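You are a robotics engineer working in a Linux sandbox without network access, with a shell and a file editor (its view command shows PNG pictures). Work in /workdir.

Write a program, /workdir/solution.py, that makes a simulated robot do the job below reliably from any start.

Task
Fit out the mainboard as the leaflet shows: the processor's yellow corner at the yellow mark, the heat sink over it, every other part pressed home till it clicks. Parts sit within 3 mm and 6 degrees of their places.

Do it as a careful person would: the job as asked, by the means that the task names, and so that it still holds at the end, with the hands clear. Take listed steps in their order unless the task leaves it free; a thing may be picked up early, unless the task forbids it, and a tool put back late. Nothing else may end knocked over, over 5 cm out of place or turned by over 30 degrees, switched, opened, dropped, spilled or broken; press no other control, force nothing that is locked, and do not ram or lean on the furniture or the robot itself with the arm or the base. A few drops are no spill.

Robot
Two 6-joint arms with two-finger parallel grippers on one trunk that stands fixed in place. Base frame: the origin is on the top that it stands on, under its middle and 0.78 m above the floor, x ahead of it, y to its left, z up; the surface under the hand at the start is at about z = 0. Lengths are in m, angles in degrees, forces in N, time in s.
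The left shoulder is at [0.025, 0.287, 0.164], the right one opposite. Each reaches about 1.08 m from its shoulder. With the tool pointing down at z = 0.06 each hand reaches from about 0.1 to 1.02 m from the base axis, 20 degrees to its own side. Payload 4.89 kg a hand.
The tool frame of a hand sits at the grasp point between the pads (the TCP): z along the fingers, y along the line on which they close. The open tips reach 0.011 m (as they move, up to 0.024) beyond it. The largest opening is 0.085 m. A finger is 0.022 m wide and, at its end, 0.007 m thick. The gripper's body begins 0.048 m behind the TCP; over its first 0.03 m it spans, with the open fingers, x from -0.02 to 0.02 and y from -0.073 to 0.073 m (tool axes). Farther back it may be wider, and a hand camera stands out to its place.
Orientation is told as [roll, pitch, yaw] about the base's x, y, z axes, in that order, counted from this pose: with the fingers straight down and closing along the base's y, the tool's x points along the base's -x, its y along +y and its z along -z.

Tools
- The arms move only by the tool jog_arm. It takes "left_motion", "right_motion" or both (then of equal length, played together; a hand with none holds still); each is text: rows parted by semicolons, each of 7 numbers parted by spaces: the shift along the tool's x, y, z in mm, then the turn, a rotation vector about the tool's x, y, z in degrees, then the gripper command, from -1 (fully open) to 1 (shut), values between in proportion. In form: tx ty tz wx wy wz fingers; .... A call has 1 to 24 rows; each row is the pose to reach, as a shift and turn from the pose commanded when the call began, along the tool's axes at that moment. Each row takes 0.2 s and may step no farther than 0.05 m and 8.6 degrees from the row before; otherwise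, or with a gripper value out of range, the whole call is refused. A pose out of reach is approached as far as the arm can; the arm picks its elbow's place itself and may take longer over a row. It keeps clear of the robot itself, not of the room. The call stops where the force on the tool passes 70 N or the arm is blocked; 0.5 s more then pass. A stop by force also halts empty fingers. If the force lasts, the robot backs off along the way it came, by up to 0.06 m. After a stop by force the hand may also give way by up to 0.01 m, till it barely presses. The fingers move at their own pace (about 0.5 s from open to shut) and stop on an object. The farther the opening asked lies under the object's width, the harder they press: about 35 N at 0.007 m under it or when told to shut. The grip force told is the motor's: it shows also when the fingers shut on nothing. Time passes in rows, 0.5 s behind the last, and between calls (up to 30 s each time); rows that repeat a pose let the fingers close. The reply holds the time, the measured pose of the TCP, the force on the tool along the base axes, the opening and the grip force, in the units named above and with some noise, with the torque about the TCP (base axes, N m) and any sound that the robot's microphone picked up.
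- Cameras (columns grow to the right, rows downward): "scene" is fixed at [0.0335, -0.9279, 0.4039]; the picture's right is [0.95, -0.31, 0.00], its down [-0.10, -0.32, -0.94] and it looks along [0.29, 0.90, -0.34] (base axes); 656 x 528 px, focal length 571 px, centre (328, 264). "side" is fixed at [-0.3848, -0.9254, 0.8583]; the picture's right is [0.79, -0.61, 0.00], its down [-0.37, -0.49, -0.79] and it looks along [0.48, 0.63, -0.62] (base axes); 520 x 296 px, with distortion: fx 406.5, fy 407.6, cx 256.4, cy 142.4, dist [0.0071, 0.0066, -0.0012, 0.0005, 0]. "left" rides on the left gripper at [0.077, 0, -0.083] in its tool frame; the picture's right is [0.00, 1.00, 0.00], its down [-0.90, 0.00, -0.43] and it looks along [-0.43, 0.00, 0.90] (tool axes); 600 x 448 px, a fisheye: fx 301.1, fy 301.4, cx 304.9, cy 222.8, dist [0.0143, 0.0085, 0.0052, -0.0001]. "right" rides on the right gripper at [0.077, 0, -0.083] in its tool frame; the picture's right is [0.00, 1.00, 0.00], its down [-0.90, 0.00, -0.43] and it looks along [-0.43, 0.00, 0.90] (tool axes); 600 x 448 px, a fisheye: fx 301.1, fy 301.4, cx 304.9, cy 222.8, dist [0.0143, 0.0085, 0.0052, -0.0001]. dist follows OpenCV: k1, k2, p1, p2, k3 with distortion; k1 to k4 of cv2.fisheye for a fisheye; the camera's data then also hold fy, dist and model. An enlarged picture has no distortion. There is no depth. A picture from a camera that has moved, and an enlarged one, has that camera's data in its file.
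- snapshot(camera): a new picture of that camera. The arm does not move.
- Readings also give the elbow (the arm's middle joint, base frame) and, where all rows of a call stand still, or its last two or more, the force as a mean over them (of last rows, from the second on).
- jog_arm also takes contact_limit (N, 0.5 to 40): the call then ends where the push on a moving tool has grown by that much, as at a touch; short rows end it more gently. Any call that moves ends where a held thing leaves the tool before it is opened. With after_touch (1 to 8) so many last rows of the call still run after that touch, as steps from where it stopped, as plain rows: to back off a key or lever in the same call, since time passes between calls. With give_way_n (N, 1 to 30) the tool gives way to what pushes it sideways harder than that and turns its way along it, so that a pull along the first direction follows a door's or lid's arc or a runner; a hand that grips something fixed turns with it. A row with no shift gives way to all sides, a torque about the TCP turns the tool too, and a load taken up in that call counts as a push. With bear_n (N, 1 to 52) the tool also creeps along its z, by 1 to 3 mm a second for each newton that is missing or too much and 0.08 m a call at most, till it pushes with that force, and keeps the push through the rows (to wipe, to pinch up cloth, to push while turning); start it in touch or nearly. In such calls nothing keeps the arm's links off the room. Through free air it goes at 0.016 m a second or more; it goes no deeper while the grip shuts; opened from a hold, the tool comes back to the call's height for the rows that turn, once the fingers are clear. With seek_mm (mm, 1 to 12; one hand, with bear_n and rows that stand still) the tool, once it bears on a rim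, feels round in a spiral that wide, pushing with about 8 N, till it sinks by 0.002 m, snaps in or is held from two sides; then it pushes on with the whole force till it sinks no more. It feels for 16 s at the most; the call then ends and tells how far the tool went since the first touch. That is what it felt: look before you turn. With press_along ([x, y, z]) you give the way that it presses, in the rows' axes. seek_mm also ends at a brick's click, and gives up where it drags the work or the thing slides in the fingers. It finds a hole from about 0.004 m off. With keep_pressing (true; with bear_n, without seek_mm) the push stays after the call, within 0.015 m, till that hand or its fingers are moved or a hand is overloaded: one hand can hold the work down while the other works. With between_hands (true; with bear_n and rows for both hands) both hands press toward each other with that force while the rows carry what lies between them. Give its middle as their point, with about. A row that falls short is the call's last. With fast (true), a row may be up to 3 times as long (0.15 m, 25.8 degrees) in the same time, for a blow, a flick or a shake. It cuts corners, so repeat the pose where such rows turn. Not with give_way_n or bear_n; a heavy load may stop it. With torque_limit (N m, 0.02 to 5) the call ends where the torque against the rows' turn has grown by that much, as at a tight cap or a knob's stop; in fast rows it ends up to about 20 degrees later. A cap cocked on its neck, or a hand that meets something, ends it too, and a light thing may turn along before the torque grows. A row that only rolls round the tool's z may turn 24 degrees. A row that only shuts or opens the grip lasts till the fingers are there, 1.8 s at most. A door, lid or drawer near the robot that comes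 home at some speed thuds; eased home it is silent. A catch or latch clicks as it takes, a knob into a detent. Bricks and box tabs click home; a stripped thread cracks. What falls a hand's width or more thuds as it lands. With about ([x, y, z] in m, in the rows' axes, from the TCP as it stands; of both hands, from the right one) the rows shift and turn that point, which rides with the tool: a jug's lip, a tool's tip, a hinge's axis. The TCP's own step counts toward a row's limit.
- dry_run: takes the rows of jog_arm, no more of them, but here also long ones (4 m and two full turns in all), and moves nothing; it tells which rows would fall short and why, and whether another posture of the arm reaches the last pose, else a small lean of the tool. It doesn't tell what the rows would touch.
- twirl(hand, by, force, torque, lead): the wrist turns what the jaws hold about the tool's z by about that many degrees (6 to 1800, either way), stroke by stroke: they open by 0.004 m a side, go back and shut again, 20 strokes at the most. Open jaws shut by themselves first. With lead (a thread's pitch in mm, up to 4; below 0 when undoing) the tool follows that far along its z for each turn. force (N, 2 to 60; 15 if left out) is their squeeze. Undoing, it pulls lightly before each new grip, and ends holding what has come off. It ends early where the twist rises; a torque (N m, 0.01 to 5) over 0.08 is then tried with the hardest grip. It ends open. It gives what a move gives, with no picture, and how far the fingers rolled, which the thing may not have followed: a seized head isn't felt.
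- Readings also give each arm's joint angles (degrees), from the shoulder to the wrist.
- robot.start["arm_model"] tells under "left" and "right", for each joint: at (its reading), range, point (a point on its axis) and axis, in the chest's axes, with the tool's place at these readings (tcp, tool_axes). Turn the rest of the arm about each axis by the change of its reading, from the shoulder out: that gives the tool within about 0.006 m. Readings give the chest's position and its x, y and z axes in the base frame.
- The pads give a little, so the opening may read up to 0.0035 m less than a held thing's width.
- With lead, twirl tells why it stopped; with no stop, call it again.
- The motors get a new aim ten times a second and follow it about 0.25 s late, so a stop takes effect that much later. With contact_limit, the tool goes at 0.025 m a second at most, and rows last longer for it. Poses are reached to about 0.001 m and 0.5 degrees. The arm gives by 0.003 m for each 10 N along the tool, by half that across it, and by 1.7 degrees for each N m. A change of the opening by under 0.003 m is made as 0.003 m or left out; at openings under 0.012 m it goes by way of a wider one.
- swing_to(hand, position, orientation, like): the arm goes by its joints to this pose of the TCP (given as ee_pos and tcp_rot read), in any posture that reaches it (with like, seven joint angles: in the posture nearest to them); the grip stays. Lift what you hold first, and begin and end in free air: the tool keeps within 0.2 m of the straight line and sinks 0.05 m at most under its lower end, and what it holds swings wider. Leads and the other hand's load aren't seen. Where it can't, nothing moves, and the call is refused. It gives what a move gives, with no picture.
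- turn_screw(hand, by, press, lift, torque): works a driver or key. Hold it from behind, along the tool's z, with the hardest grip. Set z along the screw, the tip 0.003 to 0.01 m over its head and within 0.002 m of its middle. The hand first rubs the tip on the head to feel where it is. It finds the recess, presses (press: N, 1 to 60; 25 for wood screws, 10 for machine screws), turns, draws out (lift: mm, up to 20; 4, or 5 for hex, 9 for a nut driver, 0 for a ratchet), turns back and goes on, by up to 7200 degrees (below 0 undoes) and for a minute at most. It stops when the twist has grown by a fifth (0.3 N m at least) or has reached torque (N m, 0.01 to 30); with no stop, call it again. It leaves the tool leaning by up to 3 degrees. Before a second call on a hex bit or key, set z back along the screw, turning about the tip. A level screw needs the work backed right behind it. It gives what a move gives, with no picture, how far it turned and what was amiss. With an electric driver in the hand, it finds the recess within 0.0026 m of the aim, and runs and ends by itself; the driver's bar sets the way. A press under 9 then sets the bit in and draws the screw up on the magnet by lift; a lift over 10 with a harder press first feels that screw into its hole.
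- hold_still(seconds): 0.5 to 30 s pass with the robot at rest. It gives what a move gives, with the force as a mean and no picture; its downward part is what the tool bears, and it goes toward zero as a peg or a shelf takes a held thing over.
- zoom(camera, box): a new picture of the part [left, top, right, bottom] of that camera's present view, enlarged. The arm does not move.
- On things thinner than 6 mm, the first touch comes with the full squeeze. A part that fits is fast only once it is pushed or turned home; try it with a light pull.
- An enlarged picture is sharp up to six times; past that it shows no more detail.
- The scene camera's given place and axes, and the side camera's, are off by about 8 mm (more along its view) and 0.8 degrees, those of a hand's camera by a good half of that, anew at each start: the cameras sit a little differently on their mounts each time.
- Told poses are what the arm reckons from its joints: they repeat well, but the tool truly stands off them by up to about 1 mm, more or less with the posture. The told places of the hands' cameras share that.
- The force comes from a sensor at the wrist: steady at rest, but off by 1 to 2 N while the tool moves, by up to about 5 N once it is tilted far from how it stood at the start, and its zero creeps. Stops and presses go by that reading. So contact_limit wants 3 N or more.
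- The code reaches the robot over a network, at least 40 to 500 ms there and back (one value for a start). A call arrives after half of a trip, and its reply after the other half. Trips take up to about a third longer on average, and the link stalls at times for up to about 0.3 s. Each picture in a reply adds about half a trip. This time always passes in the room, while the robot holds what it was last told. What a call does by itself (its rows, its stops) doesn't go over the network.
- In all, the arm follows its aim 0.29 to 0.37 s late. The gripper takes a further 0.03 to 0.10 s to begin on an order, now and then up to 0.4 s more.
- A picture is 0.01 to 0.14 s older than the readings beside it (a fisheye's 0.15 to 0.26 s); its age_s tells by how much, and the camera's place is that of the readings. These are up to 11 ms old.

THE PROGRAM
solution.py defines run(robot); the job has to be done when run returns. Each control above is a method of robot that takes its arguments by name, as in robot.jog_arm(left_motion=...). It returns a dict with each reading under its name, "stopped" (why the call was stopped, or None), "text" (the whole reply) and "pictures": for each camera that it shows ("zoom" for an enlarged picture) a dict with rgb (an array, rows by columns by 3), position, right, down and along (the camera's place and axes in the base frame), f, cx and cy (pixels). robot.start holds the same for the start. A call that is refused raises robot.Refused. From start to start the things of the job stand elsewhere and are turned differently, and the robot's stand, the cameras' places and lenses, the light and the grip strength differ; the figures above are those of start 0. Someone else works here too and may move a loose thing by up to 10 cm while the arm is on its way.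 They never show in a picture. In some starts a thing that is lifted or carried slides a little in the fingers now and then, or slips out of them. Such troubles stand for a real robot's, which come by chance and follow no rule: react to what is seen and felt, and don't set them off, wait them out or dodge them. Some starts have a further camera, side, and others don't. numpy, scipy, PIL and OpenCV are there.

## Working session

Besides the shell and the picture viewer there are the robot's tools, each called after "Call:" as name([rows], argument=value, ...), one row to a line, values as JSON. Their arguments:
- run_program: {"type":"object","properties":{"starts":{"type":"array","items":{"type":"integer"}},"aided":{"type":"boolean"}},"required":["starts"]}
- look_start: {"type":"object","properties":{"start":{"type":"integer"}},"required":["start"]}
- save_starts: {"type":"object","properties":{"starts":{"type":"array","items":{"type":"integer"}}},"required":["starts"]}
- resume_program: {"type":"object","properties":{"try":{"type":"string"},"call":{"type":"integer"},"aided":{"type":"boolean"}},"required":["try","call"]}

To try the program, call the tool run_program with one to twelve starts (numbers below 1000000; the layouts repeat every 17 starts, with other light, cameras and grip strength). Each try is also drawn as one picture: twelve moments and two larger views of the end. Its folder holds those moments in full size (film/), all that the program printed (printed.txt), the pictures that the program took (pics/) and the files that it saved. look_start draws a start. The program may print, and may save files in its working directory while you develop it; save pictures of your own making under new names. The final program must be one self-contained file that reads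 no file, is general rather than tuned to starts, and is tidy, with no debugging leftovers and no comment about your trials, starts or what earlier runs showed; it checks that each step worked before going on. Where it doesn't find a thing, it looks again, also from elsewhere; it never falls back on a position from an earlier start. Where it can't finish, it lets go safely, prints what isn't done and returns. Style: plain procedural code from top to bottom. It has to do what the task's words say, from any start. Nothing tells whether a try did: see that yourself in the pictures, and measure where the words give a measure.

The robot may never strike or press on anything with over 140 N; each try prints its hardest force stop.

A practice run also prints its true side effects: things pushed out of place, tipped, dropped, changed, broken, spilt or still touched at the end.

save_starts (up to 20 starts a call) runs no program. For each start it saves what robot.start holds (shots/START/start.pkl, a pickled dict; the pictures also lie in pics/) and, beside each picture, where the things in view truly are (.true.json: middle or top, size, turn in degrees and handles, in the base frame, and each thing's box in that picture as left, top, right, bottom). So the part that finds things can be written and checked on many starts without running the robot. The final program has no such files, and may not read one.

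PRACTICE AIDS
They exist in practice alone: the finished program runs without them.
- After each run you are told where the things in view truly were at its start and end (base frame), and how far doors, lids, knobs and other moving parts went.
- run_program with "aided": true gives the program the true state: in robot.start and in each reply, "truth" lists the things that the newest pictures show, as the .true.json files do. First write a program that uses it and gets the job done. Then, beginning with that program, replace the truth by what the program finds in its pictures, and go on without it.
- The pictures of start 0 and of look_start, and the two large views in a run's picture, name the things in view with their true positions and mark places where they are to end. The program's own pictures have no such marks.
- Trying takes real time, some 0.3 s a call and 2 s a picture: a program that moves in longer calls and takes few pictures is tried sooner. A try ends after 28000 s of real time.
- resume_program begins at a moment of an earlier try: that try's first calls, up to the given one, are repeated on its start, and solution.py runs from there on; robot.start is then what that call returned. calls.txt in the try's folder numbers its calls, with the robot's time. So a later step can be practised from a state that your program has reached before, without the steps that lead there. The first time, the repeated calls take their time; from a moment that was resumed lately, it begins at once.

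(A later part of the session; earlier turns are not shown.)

```bash
cd /workdir && cat src/j_job.py src/i_handle.py
```

```text
# ---------------------------------------------------------------- keeping track of things

fitted = {}  # by a part's name: its step of the job
first_views = []  # the bench as it was at the start


def nearer_hand(point):
    return now["hand"] if abs(point[1]) < 130 else "left" if point[1] > 0 else "right"


def find_all(views, names, least=0.45):
    """Looks for these things all over the bench; for those still missing once more, when the rest is known."""
    missing = list(names)
    for _ in range(2):
        missing = [name for name in missing if not find(name, NAMES[name], views, *bench_area(), least)]
    return missing


def look_over_bench():
    """Gets to know the cameras and the bench. Gives the names of the things that weren't found."""
    views = {hand: survey(hand) for hand in HANDS}
    for hand in HANDS:
        set_gains(hand, views[hand])
    both = views["right"] + views["left"]
    find_all(both, ["board", "leaflet"], 0.2)
    if "board" in things:
        centre = apply(things["board"]["pose"], [-40, 0, 12])
        for hand in HANDS[::-1]:
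            if not calibrate(hand, centre, views[hand]):
                calibrate(hand, centre + [-15, 10, 0], views[hand])
    for view in both:
        view["pose"] = view["tool"] @ mount[view["hand"]]
        DEBUG("save", "sur", view)
    things.clear()
    first_views.extend(both)
    missing = find_all(both, NAMES)
    return missing and find_all(survey("right", 70) + survey("left", 70), missing)


def level_attitude(name):
    """How the part would lie on the bare bench: on the face that is lowest now."""
    faces = (UPRIGHT, UPSIDE_DOWN, ON_SIDE, inverse(ON_SIDE), ON_END, inverse(ON_END))
    return max(faces, key=lambda attitude: attitude[2, :3] @ things[name]["pose"][2, :3])


def settle(name):
    """Spins a round part's frame till its x points up. A part alone on the bench lies flat on it, unless it is a card."""
    if HANDLING.get(NAMES[name], {}).get("turns") is SPINS:
        things[name]["pose"] = things[name]["pose"] @ turn(EZ, heading(things[name]["pose"][2, :3]))
    pose, middle = things[name]["pose"], middle_of(name)
    corners, up = KINDS[NAMES[name]]["shape"]["corners"], pose[:3, :3] @ level_attitude(name)[2, :3]
    if (NAMES[name] in HANDLING and "card" not in name and up[2] > 0.95 and apply(pose, corners)[:, 2].min() < 3
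            and gap(solids_of(name), on_bench([name]), 3) > 2):
        pose = shift(*middle) @ turn(np.cross(up, EZ), angle_between(up, EZ)) @ shift(*-middle) @ pose
        things[name]["pose"] = shift(z=-apply(pose, corners)[:, 2].min()) @ pose


def look_closely(name):
    """Looks at a thing from two sides, where it is taken to be. Tells whether it is there, or close by."""
    centre, radius = middle_of(name), KINDS[NAMES[name]]["radius"]
    hand = nearer_hand(centre)
    views = look_round(hand, outline_of(name), name) or look_round(OTHER[hand], outline_of(name), name)
    found = bool(views) and find(name, NAMES[name], views, centre - 1.5 * radius - 25, centre + 1.5 * radius + 25,
                                 fallen=name in dropped)
    DEBUG("close", name, views)
    settle(name)
    return found and np.linalg.norm(middle_of(name) - centre) < 0.4 * radius + 10


def search(name, attempt):
    """Looks for a thing that isn't where it was, in another way at each attempt. Tells whether it was found."""
    DEBUG("note", "searching", name, attempt)
    if attempt >= 2:
        views = changes_since(first_views) if attempt == 2 else survey("right", 70) + survey("left", 70)
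        return find(name, NAMES[name], views, *bench_area(), fallen=name in dropped)
    if name not in things:
        return False
    centre = middle_of(name) * [1, 1, 0]
    patch = level_grid(centre - 90, centre + 91, 10, 45).reshape(-1, 3)
    views = look_round(nearer_hand(centre), patch, name, 3, 230) if attempt else changes_since(best_views(first_views, patch, 4))
    found = find(name, NAMES[name], views, centre - 200, centre + 200, fallen=name in dropped)
    DEBUG("close", name, views)
    return found


def locate(name):
    """Makes sure of where a thing is. If it isn't there, looks round about, then all over the bench."""
    if name in things and not things[name].get("doubtful") and look_closely(name):
        return True
    return any(search(name, attempt) and (look_closely(name) or look_closely(name)) for attempt in range(4))


def seat_offset(name, step):
    """How the part stands off its seat, in the seat's frame, where it is turned as near to it as it may be."""
    kind_name, fixture, place = step
    off = inverse(things[fixture]["pose"] @ place) @ things[name]["pose"]
    if HANDLING[kind_name]["turns"] is SPINS:
        return to_step(frame(off[:3, 3], EX, off[:3, 2]))
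    return min((to_step(off @ other) for other in HANDLING[kind_name]["turns"]), key=lambda step: np.linalg.norm(step[3:]))


def in_seat(name, step):
    off = seat_offset(name, step)
    return np.hypot(*off[:2]) < 3 and off[2] < HANDLING[step[0]]["entry"] + 1 and np.linalg.norm(off[3:]) < 12


def lies_flush(name, step):
    off = seat_offset(name, step)
    return np.hypot(*off[:2]) < 2 and off[2] < 1.5 and np.linalg.norm(off[3:]) < 4


def see_seated(name, step):
    """Looks at a part that has been set on its seat. Tells whether it is in it."""
    views = look_round(now["hand"], outline_of(name), name)
    seat = things[name]["pose"] @ inverse(from_step(seat_offset(name, step)))
    pose, score = fit_thing(name, views, (1, 1, 1.5, 2, 2, 2), shift(*middle_of(name)), [seat, shift(z=2.5) @ seat], 1)
    DEBUG("seated", name, views, pose, score)
    things[name]["pose"] = pose
    DEBUG("note", "offset", seat_offset(name, step))
    return score > 0.3 and in_seat(name, step)


# ---------------------------------------------------------------- deciding what to do next


def loose_near(solids, within, but):
    """The names of the loose parts that come this near to some solids, the nearest first."""
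    gaps = {name: gap(solids, solids_of(name), within) for name in things
            if NAMES[name] in HANDLING and name not in fitted and name not in but}
    return sorted((name for name in gaps if gaps[name] < within), key=gaps.get)


def first_move(name, fixture, seats, stops, shunned):
    """The first move on a way to the part's seat with these stops: a plan, the fixture and the places on it; or None."""
    if not stops:
        plan = plan_move(name, things[fixture]["pose"] @ seats, HANDLING[NAMES[name]].get("lean", 22), shunned)
        return plan and (plan, fixture, seats)
    before = things[name]["pose"]
    stand, places = stops[0](name)
    poses = placed_on(stand, places)
    drawbacks = 3.0 * (stops[0] is lying_places) * (np.linalg.norm((poses - before)[:, :3, 3], axis=1) < 50)
    for _ in range(24 if stops[0] is lying_places else 4):
        plan = plan_move(name, poses, 72, shunned, drawbacks)
        if plan is None:
            break
        things[name]["pose"] = poses[plan[3]]
        onward = first_move(name, fixture, seats, stops[1:], ())
        things[name]["pose"] = before
        if onward:
            return plan, stand, places
        apart = np.abs(poses @ np.array(HANDLING[NAMES[name]]["turns"])[:, None] - poses[plan[3]])
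        drawbacks += 2.0 * (apart[..., :3, :3].max(axis=(2, 3)).min(axis=0) < 0.1) + 1.0 * (apart[0, :, :3, 3].max(axis=1) < 30)
    return None


def next_move(name, fixture, seats, shunned):
    """The first move on the shortest way to the part's seat: straight there, or by way of a stand, the bench or both."""
    ways = [(), (lying_places,) if "card" in name else (), (free_stands,), (lying_places, free_stands)]
    return next(filter(None, (first_move(name, fixture, seats, stops, shunned) for stops in dict.fromkeys(ways))), None)


def clear_away(name, spared=()):
    """Moves a part out of the way: to its stand if that can be done, else to a free spot. Tells whether it did."""
    if not locate(name):
        return False
    for other in lying_on(name):
        if other not in spared:
            return clear_away(other, [*spared, name])
    stand, places = free_stands(name)
    plan = None
    if stand and level_attitude(name) is not UPRIGHT and "card" not in name:
        plan = plan_move(name, placed_on(stand, places), 72)
    if plan is None:
        stand, places = lying_places(name)
        plan = plan_move(name, places, 72)
    DEBUG("plan", name, plan, stand, places)
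    return plan is not None and carry(name, plan, stand, places) is None and locate(name)


def lying_on(name):
    return [other for other in loose_near(solids_of(name), 1.0, [name]) if middle_of(other)[2] > middle_of(name)[2] + 2]


def in_the_way(name, fixture, seats):
    """The loose parts that may be what keeps this one from being moved."""
    own = KINDS[NAMES[name]]["solids"]
    stand, places = HANDLING[NAMES[name]].get("stands", (None, []))
    at_stands = [carried(things[stand]["pose"] @ place, own) for place in places
                 if stand in things and level_attitude(name) is not UPRIGHT]
    return loose_near(np.vstack([solids_of(name), carried(things[fixture]["pose"] @ seats[0], own)] + at_stands), 30, [name])


def finish_seating(name, step):
    """Sees to it that a part that has been set on its seat is right home. Tells whether it is."""
    for pushes in range(3):
        if not (see_seated(name, step) or locate(name) and in_seat(name, step)):
            clicked.discard(name)
            return False
        if not HANDLING[step[0]]["clicks"]:
            return lies_flush(name, step)
        if name in clicked or pushes == 2:
            return name in clicked
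        if push_in(name, things[step[1]]["pose"] @ step[2]):
            clicked.add(name)


def do_step(step):
    """Brings a part of this step's kind to its seat, by as many moves as it takes. Tells whether it is home."""
    kind_name, fixture, place = step
    seats = place @ np.array(HANDLING[kind_name]["turns"])
    spare = [name for name in NAMES if NAMES[name] == kind_name and name not in fitted]
    shunned = {name: [] for name in spare}
    for _ in range(14):
        name = min(spare, key=lambda name: (name not in things, len(shunned[name]) // 2,
                                            name in things and -things[name]["pose"][2, 2].round()))
        for other in [other for other in FIXTURES if other in things and things[other].pop("doubtful", False)]:
            locate(other)
        if not locate(name):
            spare.remove(name)
            if not spare:
                return False
            continue
        if any(clear_away(other, [name]) for other in lying_on(name)):
            continue
        move = next_move(name, fixture, seats, shunned[name])
        if move is None and lies_flush(name, step):
            fitted[name] = step
            return True
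        if move is None and kind_name == "memory stick" and hand_over(name):
            continue
        if move is None:
            DEBUG("note", "no move", name)
            shunned[name].append(None)
            if not any(clear_away(other) for other in in_the_way(name, fixture, seats)) and shunned[name].count(None) > 2:
                return False
            continue
        DEBUG("plan", name, *move)
        trouble = carry(name, *move, home=move[1] == fixture and HANDLING[kind_name]["clicks"])
        if trouble: DEBUG("note", "TROUBLE", name, trouble)
        if in_seat(name, step) if trouble == "sits fast" else not trouble and move[1] == fixture and finish_seating(name, step):
            fitted[name] = step
            return True
        hand, way = move[0][0], move[0][1]["way"]
        if trouble in ("fell short", "no way there"):
            shunned[name] += [hand, (hand, way), (hand, way)]
        else:
            shunned[name] = shunned[name] + [(hand, way)] if trouble or move[1] == fixture else []
    return False


def run(robot):
    now.update(robot=robot, reply=robot.start, hand=None)
    missing = look_over_bench()
    DEBUG("note", "missing", missing)
    undone = list(JOB)
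    while undone and "board" in things and do_step(undone[0]):
        DEBUG("note", "DONE", undone[0][0])
        undone.pop(0)
    for hand in HANDS:
        opening_asked[hand] = WIDEST
        park(hand, ASIDE)
    print("Not done: " + ", ".join(step[0] for step in undone) if undone else "All parts are fitted.")


# ---------------------------------------------------------------- handling one part

clicked = set()  # the names of the parts that have been heard to click home


def widest_opening(tool, width, around, spares=(14, 10, 7, 4.5)):
    """How far the fingers can open round a part without coming nearer to other things than need be."""
    rooms = [gap(carried(tool, finger_solids(width, min(WIDEST, width + spare))), around, 2.5) for spare in spares]
    return min(WIDEST, width + next(spare for spare, room in zip(spares, rooms) if room > rooms[-1] - 0.1))


def back_off(hand, distance=45.0):
    """Draws the tool back. After a press, part of the way only takes the load off the arm, so it is gone again."""
    goal = aim_of(hand) @ shift(z=-distance)
    return slide(hand, goal, 15) and slide(hand, goal, 15)


def rise(hand, height, **options):
    return slide(hand, shift(z=height) @ aim_of(hand), 8, **options)


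def close_up(hand, name):
    return zoom(hand, ball(middle_of(name), 1.15 * KINDS[things[name]["kind"]]["radius"] + 4))


def load_on(hand):
    return -call("hold_still", seconds=0.5)[hand + "_wrist_force"][2]


def take(name, hand, grasp):
    """Picks a part up. Gives what went wrong, or None."""
    tool = things[name]["pose"] @ grasp["pose"]
    opening_asked[hand] = widest_opening(tool, grasp["width"], standing_about([name]))
    trouble = travel(hand, tool @ shift(z=-45), [tool])
    if trouble:
        return trouble
    view, unladen = close_up(hand, name), load_on(hand)
    pose, score = fit_thing(name, [view], (0.7, 0.7, 0.4, 0.5, 0.5, 1), shift(*middle_of(name)), round_about(things[name]["pose"]))
    DEBUG("pre", name, view, pose, score)
    if score < 0.22 or filled(NAMES[name], pose, [outline_view(view, name)]) < 0.55 - 0.5 * max(0.0, score - 0.4):
        return "not where it was"
    things[name]["pose"] = pose
    tool = pose @ grasp["pose"]
    if slide(hand, tool, 15, contact_limit=7):
        if to_step(inverse(tool) @ tool_of(hand))[2] < -2.5:
            DEBUG("blocked", hand)
            back_off(hand)
            return "something in the way"
        rise(hand, 0.7)
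    DEBUG("down", hand)
    set_fingers(hand, 0)
    DEBUG("shut", hand)
    if not -3 < opening_of(hand) - grasp["width"] < 2 or opening_of(hand) < 0.6:
        set_fingers(hand, widest_opening(tool, max(grasp["width"], opening_of(hand)), standing_about([name])))
        back_off(hand)
        return "missed"
    off = to_step(inverse(tool_of(hand)) @ tool)
    held[hand] = name, from_step(off * [1, 0, 1, 0, 1, 0]) @ inverse(grasp["pose"])
    now["grip"] = opening_of(hand)
    handled.add(name)
    if held[OTHER[hand]]:
        let_go(OTHER[hand])
        park(OTHER[hand], ASIDE)
    trouble = rise(hand, 25, contact_limit=8)
    DEBUG("lifted", hand)
    if still_holds(hand) and trouble and (tool_of(hand) - tool)[2, 3] < 6:
        jog(hand, [tool])
        let_go(hand)
        return "sits fast"
    DEBUG("note", "load", load_on(hand) - unladen)
    if still_holds(hand) and "stands" in HANDLING[things[name]["kind"]] and load_on(hand) > unladen + 2.8:
        slide(hand, tool, 5, contact_limit=7)
        let_go(hand)
        return "its stand comes along"
    return trouble


def still_holds(hand):
    """Tells whether the part is in the fingers. If it has slipped out, it is taken to lie below them."""
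    if held[hand] and opening_of(hand) < max(0.5 * now["grip"], now["grip"] - 8):
        name = held[hand][0]
        things[name]["pose"], held[hand] = tool_of(hand) @ held[hand][1], None
        things[name]["pose"][2, 3] -= middle_of(name)[2] - 12
        things[name]["doubtful"] = True
        dropped.add(name)
        DEBUG("lost", hand)
    return held[hand] is not None


def see_in_hand(hand):
    """Brings what is known of the held part's place in the fingers up to date."""
    name, tool = held[hand][0], tool_of(hand)
    pads = tool @ shift(z=15)
    before = things[name]["pose"] = tool @ held[hand][1]
    view = close_up(hand, name)
    starts = [shift(z=-down) @ pads @ shift(aside) @ turn(EY, swing) @ inverse(pads) @ before
              for down, aside in ((0, 0), (3, 0), (6, 0), (0, 2.5), (0, -2.5)) for swing in (0, 7, -7, 16, -16)[:3 if aside else 5]]
    pose, score = fit_thing(name, [view], (0.5, 0.15, 0.7, 0.5, 2, 0.5), pads, starts[1:])
    DEBUG("hand", name, view, pose, score)
    things[name]["pose"] = pose
    held[hand] = name, inverse(tool) @ pose


def see_fixture(hand, fixture, spot):
    """Brings the fixture's pose up to date, as the hand sees it from where it is. Tells whether it is there."""
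    view = zoom(hand, ball(spot, 75))
    pose, score = fit_thing(fixture, [view], (0.7, 0.7, 0.4, 0.1, 0.1, 0.2), shift(*spot), reaches=(1.5, 1.0, 0.7, 0.5))
    DEBUG("seat", fixture, view, pose, score)
    things[fixture].update(dict(pose=pose) if score > 0.25 else dict(doubtful=True))
    return score > 0.25


def press(hand, force, **options):
    """Pushes straight down. The arm would spring outward under the load, so the tool is drawn in meanwhile."""
    inward = unit((apply(MIRROR[hand], SHOULDER) - aim_of(hand)[:3, 3]) * [1, 1, 0]) * (0 if options else 0.05 * force)
    jog(hand, [shift(*share * inward) @ aim_of(hand) for share in (0.2, 0.6, 1, 1, 1)], bear_n=force,
        press_along=[float(n) for n in -tool_of(hand)[2, :3]], **options)
    DEBUG("press", hand)


def press_home(hand, travel_left):
    """Presses harder each time, till it clicks or the tool has sunk farther than the part can. Tells whether it clicked."""
    clicks, start = now["clicks"], aim_of(hand)
    for force in (33, 42, 50):
        press(hand, force)
        if now["clicks"] > clicks or (start - tool_of(hand))[2, 3] > travel_left + 1.5:
            break
        jog(hand, [shift(*(start - aim_of(hand))[:2, 3]) @ aim_of(hand)])
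    return now["clicks"] > clicks


def let_go(hand):
    name, tool = held[hand][0], tool_of(hand)
    things[name]["pose"] = tool @ held[hand][1]
    held[hand] = None
    set_fingers(hand, widest_opening(tool, opening_of(hand), standing_about([name]), (10, 7, 4.5)))
    DEBUG("open", hand)
    back_off(hand)


def put(hand, fixture, place, home=False):
    """Sets the held part down at its place on a fixture or on the bench; with home, presses it till it clicks.

    Gives what went wrong, or None.
    """
    name = held[hand][0]
    handling = HANDLING[things[name]["kind"]]
    entry, seat = handling["entry"], things[fixture]["pose"] @ place if fixture else place
    trouble = travel(hand, shift(z=entry + 12) @ seat @ inverse(held[hand][1]))
    if not still_holds(hand) or trouble:
        return trouble or "slipped out"
    see_in_hand(hand)
    if fixture:
        if not see_fixture(hand, fixture, seat[:3, 3]):
            return "its place isn't where it was"
        seat = things[fixture]["pose"] @ place
    tool, clicks = seat @ inverse(held[hand][1]), now["clicks"]
    lowest = shift(z=handling.get("short", 0.7)) @ tool
    if gap(carried(lowest, finger_solids(now["grip"], now["grip"])), standing_about()) < -1.5:
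        return "has slid in the fingers"
    trouble = slide(hand, shift(z=entry + 4) @ tool, 6, contact_limit=7)
    if trouble:
        rise(hand, 10)
        return trouble
    slide(hand, shift(z=-2.5) @ tool, 3, contact_limit=5)
    if not still_holds(hand):
        return "slipped out"
    DEBUG("touch", hand, seat)
    if fixture and (tool_of(hand) - tool)[2, 3] > handling.get("short", 1.0):
        press(hand, 9)
        DEBUG("light", hand, seat)
        if (tool_of(hand) - tool)[2, 3] > max(entry - 1, handling.get("short", 1.0)):
            press(hand, 10, seek_mm=3)
            DEBUG("sought", hand, seat)
    proud = (tool_of(hand) - tool)[2, 3]
    if proud > (max(entry - 1, handling.get("short", 1.0)) if fixture else 5) and now["clicks"] == clicks:
        rise(hand, 15)
        return "doesn't go in"
    if home and now["clicks"] == clicks and "short" not in handling:
        press_home(hand, proud)
        DEBUG("pressed", hand, seat)
    let_go(hand)
    if home and now["clicks"] > clicks:
        clicked.add(name)
    return None


def set_down(hand):
    """Puts the held part on a stand or on the bench, wherever that can be done as it is held."""
    name = held[hand][0]
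    for fixture, places in (free_stands(name), lying_places(name)):
        poses, drawbacks = placed_on(fixture, places), np.zeros(len(places))
        for _ in range(3):
            if not still_holds(hand):
                return
            grasp = dict(pose=inverse(held[hand][1]), width=now["grip"], way=None)
            number = cheapest_reach(hand, grasp, shift(z=0.7) @ poses, lean_costs(poses, grasp, 72, 1.5) + drawbacks,
                                    all_round(hand), joints_of(hand)[5], {})[1]
            if number is not None:
                DEBUG("note", "setting down", fixture, poses[number][:3, 3])
                put(hand, fixture, places[number])
                drawbacks[number] = np.inf
    if still_holds(hand):
        slide(hand, shift(z=-tool_of(hand)[2, 3]) @ aim_of(hand), contact_limit=5)
        let_go(hand)


def carry(name, plan, fixture, places, home=False):
    """Moves a part as planned; if that fails, it is set down elsewhere. Gives what went wrong, or None."""
    hand, grasp, spin, number = plan
    things[name]["pose"] = things[name]["pose"] @ spin
    trouble = take(name, hand, grasp)
    for _ in range(2):
        if still_holds(hand):
            trouble = put(hand, fixture, places[number], home)
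            if trouble: DEBUG("note", "put failed", trouble)
    if still_holds(hand):
        set_down(hand)
    return trouble


def hand_over(name):
    """Stands up a part that lies flat: one hand holds it out by its edges, the other takes it to its stand.

    Tells whether a way to do that was found.
    """
    plan = plan_hand_over(name)
    if plan is None:
        return False
    giver, grasp, meeting, offers = plan
    DEBUG("note", "HAND OVER", giver, grasp["way"], to_step(meeting), len(offers))
    if take(name, giver, grasp) is None and travel(giver, meeting @ grasp["pose"]) is None and still_holds(giver):
        see_in_hand(giver)
        now["hand"] = OTHER[giver]
        for offer in offers[:4]:
            if held[giver]:
                trouble = take(name, OTHER[giver], offer)
                DEBUG("note", "offer", offer["way"], trouble)
    for hand in HANDS:
        if still_holds(hand):
            set_down(hand)
    return True


def push_in(name, seat):
    """Presses a part that is in its seat home with the finger tips; a card is pinched upright by its edge for that.

    Tells whether it clicked.
    """
    form, pinched = KINDS[things[name]["kind"]], "card" in name
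    top = form["top"] - 2.8 if pinched else form["middle"][2] + form["size"][2] / 2 - 0.1
    tips = dict(pose=shift(z=top) @ DOWN @ shift(z=-tip_ahead(0)), width=0, way=None)
    poses = shift(z=(things[name]["pose"] - seat)[2, 3]) @ seat @ np.array(QUARTERS[1::2] if pinched else SPINS)
    for hand in (now["hand"], OTHER[now["hand"]]):
        number = cheapest_reach(hand, tips, shift(z=1.5) @ poses, np.zeros(len(poses)), all_round(hand, [name]),
                                joints_of(hand)[5], {})[1]
        if number is None:
            continue
        tool = poses[number] @ tips["pose"]
        opening = opening_asked[hand] = widest_opening(tool, 3, standing_about([name]), (22, 14, 8)) if pinched else 0
        if travel(hand, shift(z=15) @ tool) is None:
            clicks = now["clicks"]
            slide(hand, tool if pinched else shift(z=-3) @ tool, 5, contact_limit=5)
            DEBUG("tips", hand)
            set_fingers(hand, 0)
            DEBUG("shut", hand)
            if now["clicks"] == clicks:
                press_home(hand, HANDLING[things[name]["kind"]]["entry"])
            set_fingers(hand, opening / 2)
            back_off(hand)
            return now["clicks"] > clicks
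    return False
```

```bash
cd /workdir && cat src/a_geom.py src/b_fit.py src/c_arm.py
```

```text
"""Fits out the mainboard as its leaflet shows.

Lengths are in mm, angles in degrees, poses are 4 x 4 matrices in the base frame.
"""
from functools import cache

import cv2
import numpy as np
from scipy.optimize import least_squares
from scipy.spatial import ConvexHull, cKDTree
from scipy.spatial.transform import Rotation

# ---------------------------------------------------------------- poses

EX, EY, EZ = np.eye(3)


def unit(v):
    v = np.asarray(v, float)
    return v / (np.linalg.norm(v, axis=-1, keepdims=True) + 1e-12)


def shift(x=0.0, y=0.0, z=0.0):
    pose = np.eye(4)
    pose[:3, 3] = x, y, z
    return pose


def turn(axis, degrees):
    pose = np.eye(4)
    pose[:3, :3] = Rotation.from_rotvec(unit(axis) * degrees, degrees=True).as_matrix()
    return pose


def frame(origin, x_axis, z_axis):
    """The pose with this z axis, and its x axis as near to the given one as can be."""
    z = unit(z_axis)
    x = unit(x_axis - z * (z @ x_axis))
    pose = shift(*origin)
    pose[:3, :3] = np.column_stack([x, np.cross(z, x), z])
    return pose


def inverse(pose):
    back = np.eye(4)
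    back[:3, :3] = pose[:3, :3].T
    back[:3, 3] = -pose[:3, :3].T @ pose[:3, 3]
    return back


def apply(pose, points):
    return np.asarray(points, float) @ pose[:3, :3].T + pose[:3, 3]


def from_step(step):
    """The pose for a shift (mm) and a rotation vector (degrees)."""
    pose = shift(*step[:3])
    pose[:3, :3] = Rotation.from_rotvec(step[3:], degrees=True).as_matrix()
    return pose


def to_step(pose):
    return np.r_[pose[:3, 3], Rotation.from_matrix(pose[:3, :3]).as_rotvec(degrees=True)]


def angle_between(a, b):
    return np.degrees(np.arccos(np.clip(unit(a) @ unit(b), -1, 1)))


def heading(v):
    return np.degrees(np.arctan2(v[1], v[0]))


def wrapped(degrees, period=360.0):
    return (degrees + period / 2) % period - period / 2


# ---------------------------------------------------------------- shapes made of convex pieces


def box(x0, x1, y0, y1, z0, z1):
    return np.array([[x, y, z] for x in (x0, x1) for y in (y0, y1) for z in (z0, z1)], float)


def block(x, y, length, width, z0, z1):
    return box(x - length / 2, x + length / 2, y - width / 2, y + width / 2, z0, z1)


def cone(r0, r1, z0, z1, x=0.0, y=0.0, sides=24):
    a = np.arange(sides) * 2 * np.pi / sides
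    return np.vstack([np.c_[x + r * np.cos(a), y + r * np.sin(a), np.full(sides, z)] for r, z in ((r0, z0), (r1, z1))])


def prism(outline, z0, z1):
    return np.array([[x, y, z] for x, y in outline for z in (z0, z1)], float)


def make_shape(pieces, spacing=1.0):
    """Lists each convex piece's planes, and points along its edges with the normals of the two faces there."""
    corners = np.vstack(pieces)
    planes, rows, first = [], [], 0
    for number, piece in enumerate(pieces):
        hull = ConvexHull(piece)
        planes.append(np.unique(hull.equations.round(5), axis=0))
        for a, neighbours in enumerate(hull.neighbors):
            for k, b in enumerate(neighbours):
                n1, n2 = hull.equations[a, :3], hull.equations[b, :3]
                if b > a and n1 @ n2 < 0.9999:
                    i, j = np.delete(hull.simplices[a], k)
                    count = max(1, round(np.linalg.norm(piece[i] - piece[j]) / spacing))
                    rows += [[first + i, first + j, (n + 0.5) / count, number, *n1, *n2] for n in range(count)]
        first += len(piece)
    rows = np.array(rows)
    ends, share = rows[:, :2].astype(int), rows[:, 2:3]
    start, stop = corners[ends[:, 0]], corners[ends[:, 1]]
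    return dict(pieces=pieces, corners=corners, planes=planes, ends=ends, share=share, piece=rows[:, 3].astype(int),
                points=start + share * (stop - start), along=unit(stop - start), n1=rows[:, 4:7], n2=rows[:, 7:10])


def entry_depth(planes, origins, rays):
    """How far along each ray it enters a convex piece; infinite where it misses."""
    slope = rays @ planes[:, :3].T
    height = origins @ planes[:, :3].T + planes[:, 3]
    t = -height / np.where(np.abs(slope) < 1e-9, 1e-9, slope)
    enter = np.where(slope < 0, t, -np.inf).max(axis=1)
    leave = np.where(slope > -1e-9, t, np.inf).min(axis=1)
    return np.where((enter < leave) & (leave > 0), enter, np.inf)


def hidden(shape, pose, points, eye):
    """Which of these points the shape hides from the eye."""
    back = inverse(pose)
    points, eye = apply(back, points), apply(back, eye)
    blocked = np.zeros(len(points), bool)
    for planes in shape["planes"]:
        blocked |= entry_depth(planes, points, eye - points) < 1
    return blocked


# ---------------------------------------------------------------- pictures and fitting shapes to them


def project(view, points):
    q = apply(inverse(view["pose"]), points)
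    flat = q[..., :2] / np.maximum(q[..., 2:], 1e-6)
    if "dist" in view:
        r = np.hypot(q[..., 0], q[..., 1])[..., None] + 1e-9
        theta = np.arctan2(r, q[..., 2:])
        flat = q[..., :2] / r * theta * np.polyval([*view["dist"][::-1], 1], theta ** 2)
    return flat * view["f"] + view["centre"]


def rays(view, pixels):
    """Directions, in the base frame, of the rays through these pixels of an enlarged picture."""
    flat = (np.asarray(pixels, float) - view["centre"]) / view["f"]
    return unit(np.concatenate([flat, np.ones(flat.shape[:-1] + (1,))], axis=-1)) @ view["pose"][:3, :3].T


def on_level(view, pixels, z):
    eye, ray = view["pose"][:3, 3], rays(view, pixels)
    return eye + ray * (z - eye[2]) / ray[..., 2:]


def in_picture(view, pixels, margin=3):
    rows, columns = view["rgb"].shape[:2]
    return (pixels >= margin).all(axis=-1) & (pixels[..., 0] < columns - margin) & (pixels[..., 1] < rows - margin)


def sample(image, pixels):
    grid = pixels.reshape(pixels.shape[0], -1, 2).astype(np.float32)
    values = cv2.remap(image, grid, None, cv2.INTER_LINEAR, borderMode=cv2.BORDER_REPLICATE)
    return values.reshape(pixels.shape[:-1] + image.shape[2:])


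def edge_image(view):
    """The picture on a scale on which edges between dark faces count too."""
    if "edges" not in view:
        view["edges"] = np.sqrt(cv2.GaussianBlur(view["rgb"].astype(np.float32), (0, 0), 0.9) + 8)
    return view["edges"]


def visible_edges(shape, pose, view):
    """Numbers of the shape's edge points that this picture shows."""
    eye = view["pose"][:3, 3]
    to_eye = unit(apply(inverse(pose), eye) - shape["points"])
    facing1, facing2 = (np.sum(shape[n] * to_eye, axis=1) for n in ("n1", "n2"))
    crease = (np.sum(shape["n1"] * shape["n2"], axis=1) < 0.8) & (facing1 > 0) & (facing2 > 0) & ("outline" not in view)
    chosen = np.flatnonzero((crease | (facing1 * facing2 < 0)) & (np.abs(np.sum(shape["along"] * to_eye, axis=1)) < 0.97))
    chosen = chosen[in_picture(view, project(view, apply(pose, shape["points"][chosen])))]
    lifted = apply(pose, shape["points"][chosen] + 0.06 * unit(shape["n1"] + shape["n2"])[chosen])
    return chosen[~(hidden(shape, pose, lifted, eye) | behind(view["covers"], lifted, eye))]


def match_edges(shape, pose, view, chosen, reach):
    """Looks across each edge point, as far as reach, for the picture's edge.

    Gives the normal of the plane through the eye and the edge found, and how clear that edge is (0 to 1).
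    """
    points = apply(pose, shape["points"][chosen])
    at = project(view, points)
    along = unit(project(view, points + 0.1 * shape["along"][chosen] @ pose[:3, :3].T) - at)
    across = np.c_[-along[:, 1], along[:, 0]]
    span = max(2.5, reach * view["f"] / np.median(np.linalg.norm(points - view["pose"][:3, 3], axis=1)))
    offsets = np.arange(-np.ceil(span) - 2, np.ceil(span) + 3)
    line = at[:, None] + offsets[:, None] * across[:, None]
    profile = sum(sample(edge_image(view), line + s * along[:, None]) for s in (-2, 0, 2)) / 3
    slope = np.linalg.norm(profile[:, 2:] - profile[:, :-2], axis=2) / 2
    before, middle, after = slope[:, :-2], slope[:, 1:-1], slope[:, 2:]
    clear = np.where((middle >= before) & (middle > after), middle ** 2 / (middle ** 2 + 0.2 ** 2), 0)
    best = np.argmax(clear * np.exp(-(offsets[2:-2] / span) ** 2), axis=1)
    before, middle, after, clear = (a[np.arange(len(best)), best] for a in (before, middle, after, clear))
    fraction = np.clip(np.nan_to_num((before - after) / (2 * (before - 2 * middle + after) - 1e-9)), -0.5, 0.5)
    found = at + (offsets[2:-2][best] + fraction)[:, None] * across
    return unit(np.cross(rays(view, found), rays(view, found + along))), clear


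def fit_edges(shape, pose, views, slack, reaches=(2.0, 1.2, 0.7, 0.5), axes=None):
    """Moves the shape till its edges lie on the pictures' edges.

    slack tells how far it may well be off: three shifts and three turns about the given axes (else its own).
    Gives the pose, and the share of its edges that the pictures bear out; those of a rare direction count for more.
    """
    axes = pose if axes is None else axes
    moved, score = np.zeros(6), 0.0
    stiffness = np.diag(1 / np.maximum(np.array(slack, float), 1e-3) ** 2)
    for reach in reaches:
        seen = []
        for view in views:
            chosen = visible_edges(shape, pose, view)
            if len(chosen) > 3:
                seen.append((chosen, *match_edges(shape, pose, view, chosen, reach),
                             np.tile(view["pose"][:3, 3], (len(chosen), 1))))
        if not seen:
            return pose, 0.0
        chosen, normals, clear, eyes = (np.concatenate(column) for column in zip(*seen))
        way = np.abs(shape["along"][chosen]).argmax(axis=1)
        say = 1 / (np.bincount(way)[way] + 0.15 * len(way))
        say = clear * say / say.sum()
        for _ in range(5):
            points = apply(pose, shape["points"][chosen])
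            miss = np.sum(normals * (points - eyes), axis=1)
            weight = say / (1 + (miss / (0.4 * reach)) ** 2) ** 2 * 300 * len(seen)
            local = normals @ axes[:3, :3]
            slopes = np.c_[local, np.radians(np.cross(apply(inverse(axes), points), local))]
            step = -np.linalg.solve(slopes.T @ (slopes * weight[:, None]) + stiffness,
                                    slopes.T @ (weight * miss) + stiffness @ moved)
            pose = axes @ from_step(step) @ inverse(axes) @ pose
            moved += step
        score = say @ np.exp(-(miss / (0.7 * reach)) ** 2)
    return pose, score


# ---------------------------------------------------------------- solids, to keep things clear of each other
# A solid is a box, rounded out by a radius, in one row: middle, three axes, half sizes, radius.


def solid(x0, x1, y0, y1, z0, z1, radius=0.0):
    low, high = np.array([x0, y0, z0], float), np.array([x1, y1, z1], float)
    return np.r_[(low + high) / 2, np.eye(3).ravel(), np.abs(high - low) / 2, radius]


def post(x, y, length, width, top, foot=0.0):
    return solid(x - length / 2, x + length / 2, y - width / 2, y + width / 2, foot, top)


def rod(a, b, radius):
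    axes = frame(a, np.array([0.6, 0.7, 0.4]), b - a)[:3, :3].T
    return np.r_[(a + b) / 2, axes.ravel(), 0, 0, np.linalg.norm(b - a) / 2, radius]


def carried(pose, solids):
    solids = np.array(solids, float).reshape(-1, 16)
    solids[:, :3] = apply(pose, solids[:, :3])
    solids[:, 3:12] = (solids[:, 3:12].reshape(-1, 3, 3) @ pose[:3, :3].T).reshape(-1, 9)
    return solids


def grown(solids, by):
    return solids + by * np.eye(16)[15]


def gap(first, second, enough=30.0):
    """The least distance between two sets of solids (rather too small than too large), up to enough."""
    reach1, reach2 = (np.einsum("nij,ni->nj", np.abs(s[:, 3:12].reshape(-1, 3, 3)), s[:, 12:15]) + s[:, 15:]
                      for s in (first, second))
    apart = second[None, :, :3] - first[:, None, :3]
    i, j = np.nonzero((np.abs(apart) - reach1[:, None] - reach2[None] < enough).all(axis=2))
    if len(i) == 0:
        return enough
    a, b, apart = first[i], second[j], apart[i, j]
    axes_a, axes_b = a[:, 3:12].reshape(-1, 3, 3), b[:, 3:12].reshape(-1, 3, 3)
    own = np.concatenate([axes_a, axes_b], axis=1)
    lines = np.concatenate([own, np.cross(axes_a[:, :, None], axes_b[:, None]).reshape(-1, 9, 3), apart[:, None],
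                            apart[:, None] - own * (own @ apart[:, :, None])], axis=1)
    lines = unit(lines + 1e-7)
    widths = np.abs(lines @ own.transpose(0, 2, 1)) @ np.c_[a[:, 12:15], b[:, 12:15]][:, :, None]
    spaces = (np.abs(lines @ apart[:, :, None]) - widths)[:, :, 0].max(axis=1) - a[:, 15] - b[:, 15]
    return min(enough, spaces.min())


def behind(solids, points, eye):
    """Which of these points the solids hide from the eye."""
    if len(solids) == 0 or len(points) == 0:
        return np.zeros(len(points), bool)
    sight = rod(eye, points.mean(axis=0), np.linalg.norm(points - points.mean(axis=0), axis=1).max())
    nearest = np.clip((solids[:, :3] - sight[:3]) @ sight[9:12], -sight[14], sight[14])[:, None] * sight[9:12] + sight[:3]
    solids = solids[np.linalg.norm(solids[:, :3] - nearest, axis=1) < np.linalg.norm(solids[:, 12:], axis=1) * 1.5 + sight[15]]
    axes, half = solids[:, 3:12].reshape(-1, 3, 3), np.maximum(solids[:, 12:15] + 0.85 * solids[:, 15:] - 0.4, 0)
    origin = np.einsum("nij,nj->ni", axes, eye - solids[:, :3])
    way = ((points - eye) @ axes.reshape(-1, 3).T).reshape(len(points), -1, 3) + 1e-9
    middle, spread = -origin / way, half / np.abs(way)
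    enter, leave = (middle - spread).max(axis=2), (middle + spread).min(axis=2)
    return ((enter < leave) & (enter > 0) & (enter < 1)).any(axis=1)


# ---------------------------------------------------------------- the arms

HANDS = ("right", "left")
OTHER = dict(left="right", right="left")
MIRROR = dict(right=np.eye(4), left=np.diag([1.0, -1, 1, 1]))
SHOULDER = np.array([60.0, -420, 164])  # of the right arm; the left one is its mirror image
UPPER_ARM, FOREARM, WRIST_OFFSET, WRIST, TOOL_LENGTH = 426.2, 392.0, 134.0, 100.0, 242.1
JOINT_RANGE = np.array([[-165, 165], [-90, 107], [12, 158], [-60, 265], [22, 158], [-173, 173]])
DOWN = turn(EY, 180)
WIDEST = 85.0


def joints_for(hand, tool):
    """The joint angles for this pose of the tool, or None where it is out of reach."""
    tool = MIRROR[hand] @ tool
    x, z = tool[:3, 0], tool[:3, 2]
    wrist = tool[:3, 3] - TOOL_LENGTH * z - SHOULDER
    radius = np.hypot(wrist[0], wrist[1])
    if radius < WRIST_OFFSET + 25:
        return None
    q1 = np.arctan2(wrist[1], wrist[0]) - np.arcsin(WRIST_OFFSET / radius)
    out, side = np.array([np.cos(q1), np.sin(q1), 0]), np.array([-np.sin(q1), np.cos(q1), 0])
    back = unit(np.cross(side, z))
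    ahead, up = (wrist + WRIST * back) @ out, (wrist + WRIST * back)[2]
    bend = (ahead ** 2 + up ** 2 - UPPER_ARM ** 2 - FOREARM ** 2) / (2 * UPPER_ARM * FOREARM)
    if abs(bend) > 1:
        return None
    q3 = np.arccos(bend)
    q2 = np.arctan2(ahead, up) - np.arctan2(FOREARM * np.sin(q3), UPPER_ARM + FOREARM * bend)
    q = np.degrees([q1, q2, q3, q2 + q3 + np.arctan2(-back[2], -back @ out), np.arccos(np.clip(side @ z, -1, 1)),
                    np.arctan2(np.cross(back, x) @ z, back @ x)])
    q[0] = wrapped(q[0])
    return q if (q > JOINT_RANGE[:, 0]).all() and (q < JOINT_RANGE[:, 1]).all() else None


def arm_at(hand, q):
    """The tool's pose at these joint angles, and the links as solids, from the shoulder outward."""
    q1, q2, q3, q4, q5, q6 = np.radians(q)
    out, side = np.array([np.cos(q1), np.sin(q1), 0]), np.array([-np.sin(q1), np.cos(q1), 0])
    elbow = SHOULDER + UPPER_ARM * (np.sin(q2) * out + np.cos(q2) * EZ)
    joint = elbow + FOREARM * (np.sin(q2 + q3) * out + np.cos(q2 + q3) * EZ)
    back = -np.cos(q4 - q2 - q3) * out - np.sin(q4 - q2 - q3) * EZ
    wrist = joint + WRIST_OFFSET * side - WRIST * back
    z = np.cos(q5) * side + np.sin(q5) * np.cross(back, side)
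    x = np.cos(q6) * back + np.sin(q6) * np.cross(z, back)
    flip = np.diag(MIRROR[hand])[:3]
    links = [(SHOULDER, SHOULDER + 160 * side, 62), (SHOULDER + 138 * side, elbow + 138 * side, 52),
             (elbow, elbow + 160 * side, 62), (elbow, joint, 45),
             (joint - 15 * side, joint + WRIST_OFFSET * side, 44), (wrist + 125 * back, wrist, 44),
             (wrist - 25 * z, wrist + 70 * z, 44)]
    return (frame(flip * (wrist + TOOL_LENGTH * z), flip * x, flip * z),
            np.array([rod(flip * a, flip * b, radius) for a, b, radius in links]))


def tip_ahead(opening):
    """How far the finger tips reach beyond the TCP."""
    return np.sqrt(57.15 ** 2 - (opening / 2 - 6) ** 2) - 33.15


@cache
def finger_solids(narrow, wide):
    """The room that the fingers take, in the tool's frame, while they go from one opening to the other."""
    inner, outer, tip, root = narrow / 2, wide / 2, tip_ahead(narrow), tip_ahead(wide) - 37
    solids = []
    for side in (-1, 1):
        solids += [solid(-half, half, side * inner, side * (outer + thick), back, front) for half, thick, back, front in
                   ((11, 6.5, root, tip), (7.3, 13, root, tip - 5), (17, 31, root - 20, tip - 37))]
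        joint, knuckle = np.array([0, side * (outer + 24), root - 10]), np.array([0, side * (52 + wide / 7), -64 - wide / 4])
        solids += [*carried(frame(joint, EX, knuckle - joint), solid(-17, 17, -10, 10, 0, np.linalg.norm(knuckle - joint) + 9))]
    return np.array(solids)


HAND_BODY = np.array([solid(-21, 21, -46, 46, -92, -48), solid(-30, 30, -34, 34, -135, -85, 10),
                      solid(-56, -35, -25, 25, -120, -82), solid(38, 92, -20, 20, -122, -84, 4)])
FOOT = np.array([rod(SHOULDER * [1, s, 0], SHOULDER * [1, s, z], radius)
                 for s in (-1, 1) for z, radius in ((0.05, 78), (1.1, 63))])

OWN_ROOM = 10.0  # how far the robot keeps from itself, at the least

# ---------------------------------------------------------------- talking to the robot

now = dict(clicks=0)  # the robot, its newest reply, the hand at work, and how many clicks have been heard
commanded = {}  # by hand: the pose last commanded, and how many readings bear it out
opening_asked = dict(left=WIDEST, right=WIDEST)
held = dict(left=None, right=None)  # a thing's name, and its pose in the tool's frame


def tool_of(hand):
    pose = shift(*np.array(now["reply"][hand + "_ee_pos"]) * 1000)
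    pose[:3, :3] = Rotation.from_euler("xyz", now["reply"][hand + "_tcp_rot"], degrees=True).as_matrix()
    return pose @ DOWN


def joints_of(hand):
    return np.delete(np.array(now["reply"][hand + "_joint angles"], float), 2)


def opening_of(hand):
    return now["reply"][hand + "_width"] * 1000


def call(control, **arguments):
    """Uses one of the robot's controls, and counts the clicks that it hears."""
    reply = getattr(now["robot"], control)(**arguments)
    now["clicks"] += any(text.startswith("heard") and "snap" in text for text in reply["text"].splitlines())
    return reply


def rows_text(hand, poses):
    """The rows for these poses. Their turns run on past half a circle without a jump."""
    rows, last = [], np.zeros(3)
    for pose in poses:
        step = to_step(inverse(aim_of(hand)) @ pose)
        last = min((step[3:], step[3:] - 360 * unit(step[3:])), key=lambda turned: np.linalg.norm(turned - last))
        rows.append([*step[:3], *last, np.clip(1 - 2 * opening_asked[hand] / WIDEST, -1, 1)])
    return {hand + "_motion": "; ".join(" ".join(f"{number:.3f}" for number in row) for row in rows)}


def robot_agrees(hand, poses):
    """Asks the robot whether it would follow this path to its end."""
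    some = [poses[n] for n in np.unique(np.linspace(0, len(poses) - 1, 24).round().astype(int))]
    try:
        return "fall short" not in call("dry_run", **rows_text(hand, some))["text"]
    except now["robot"].Refused:
        return True


def jog(hand, poses, opening=None, **options):
    """Leads the tool through these poses, a row each. Gives why it was stopped, or None.

    Rows count from the commanded pose. That isn't told, so it is reckoned along and drawn toward the readings.
    """
    if opening is not None:
        opening_asked[hand] = opening
    while poses:
        aim, readings = commanded.get(hand, (tool_of(hand), 1))
        steps = [to_step(inverse(aim) @ pose) for pose in poses[:24]]
        steps = steps[:next((n for n, step in enumerate(steps) if np.linalg.norm(step[3:]) > 160), 24)]
        now["reply"] = call("jog_arm", **rows_text(hand, poses[:len(steps)]), **options)
        aim = poses[len(steps) - 1]
        miss = to_step(inverse(aim) @ tool_of(hand))
        if now["reply"]["stopped"] or "bear_n" in options or np.abs(miss).max() > 2:
            commanded[hand] = tool_of(hand), 1
        elif np.abs(steps).max() > 1:
            commanded[hand] = between(aim, tool_of(hand), 1 / (readings + 1)), min(readings + 1, 4)
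        if now["reply"]["stopped"] or np.linalg.norm(miss[:3]) > 6 or np.linalg.norm(miss[3:]) > 3:
            return now["reply"]["stopped"] or "fell short"
        poses = poses[len(steps):]
    return None


def aim_of(hand):
    return commanded.get(hand, (tool_of(hand), 1))[0]


def between(start, goal, share):
    return start @ from_step(to_step(inverse(start) @ goal) * share)


def line(start, goal, stride=40.0):
    step = to_step(inverse(start) @ goal)
    count = int(max(np.linalg.norm(step[:3]) / stride, np.linalg.norm(step[3:]) / 7)) + 1
    return [between(start, goal, (n + 1) / count) for n in range(count)]


def slide(hand, goal, stride=20.0, **options):
    return jog(hand, line(aim_of(hand), goal, stride), **options)


def set_fingers(hand, opening):
    return jog(hand, [aim_of(hand)], opening)
```

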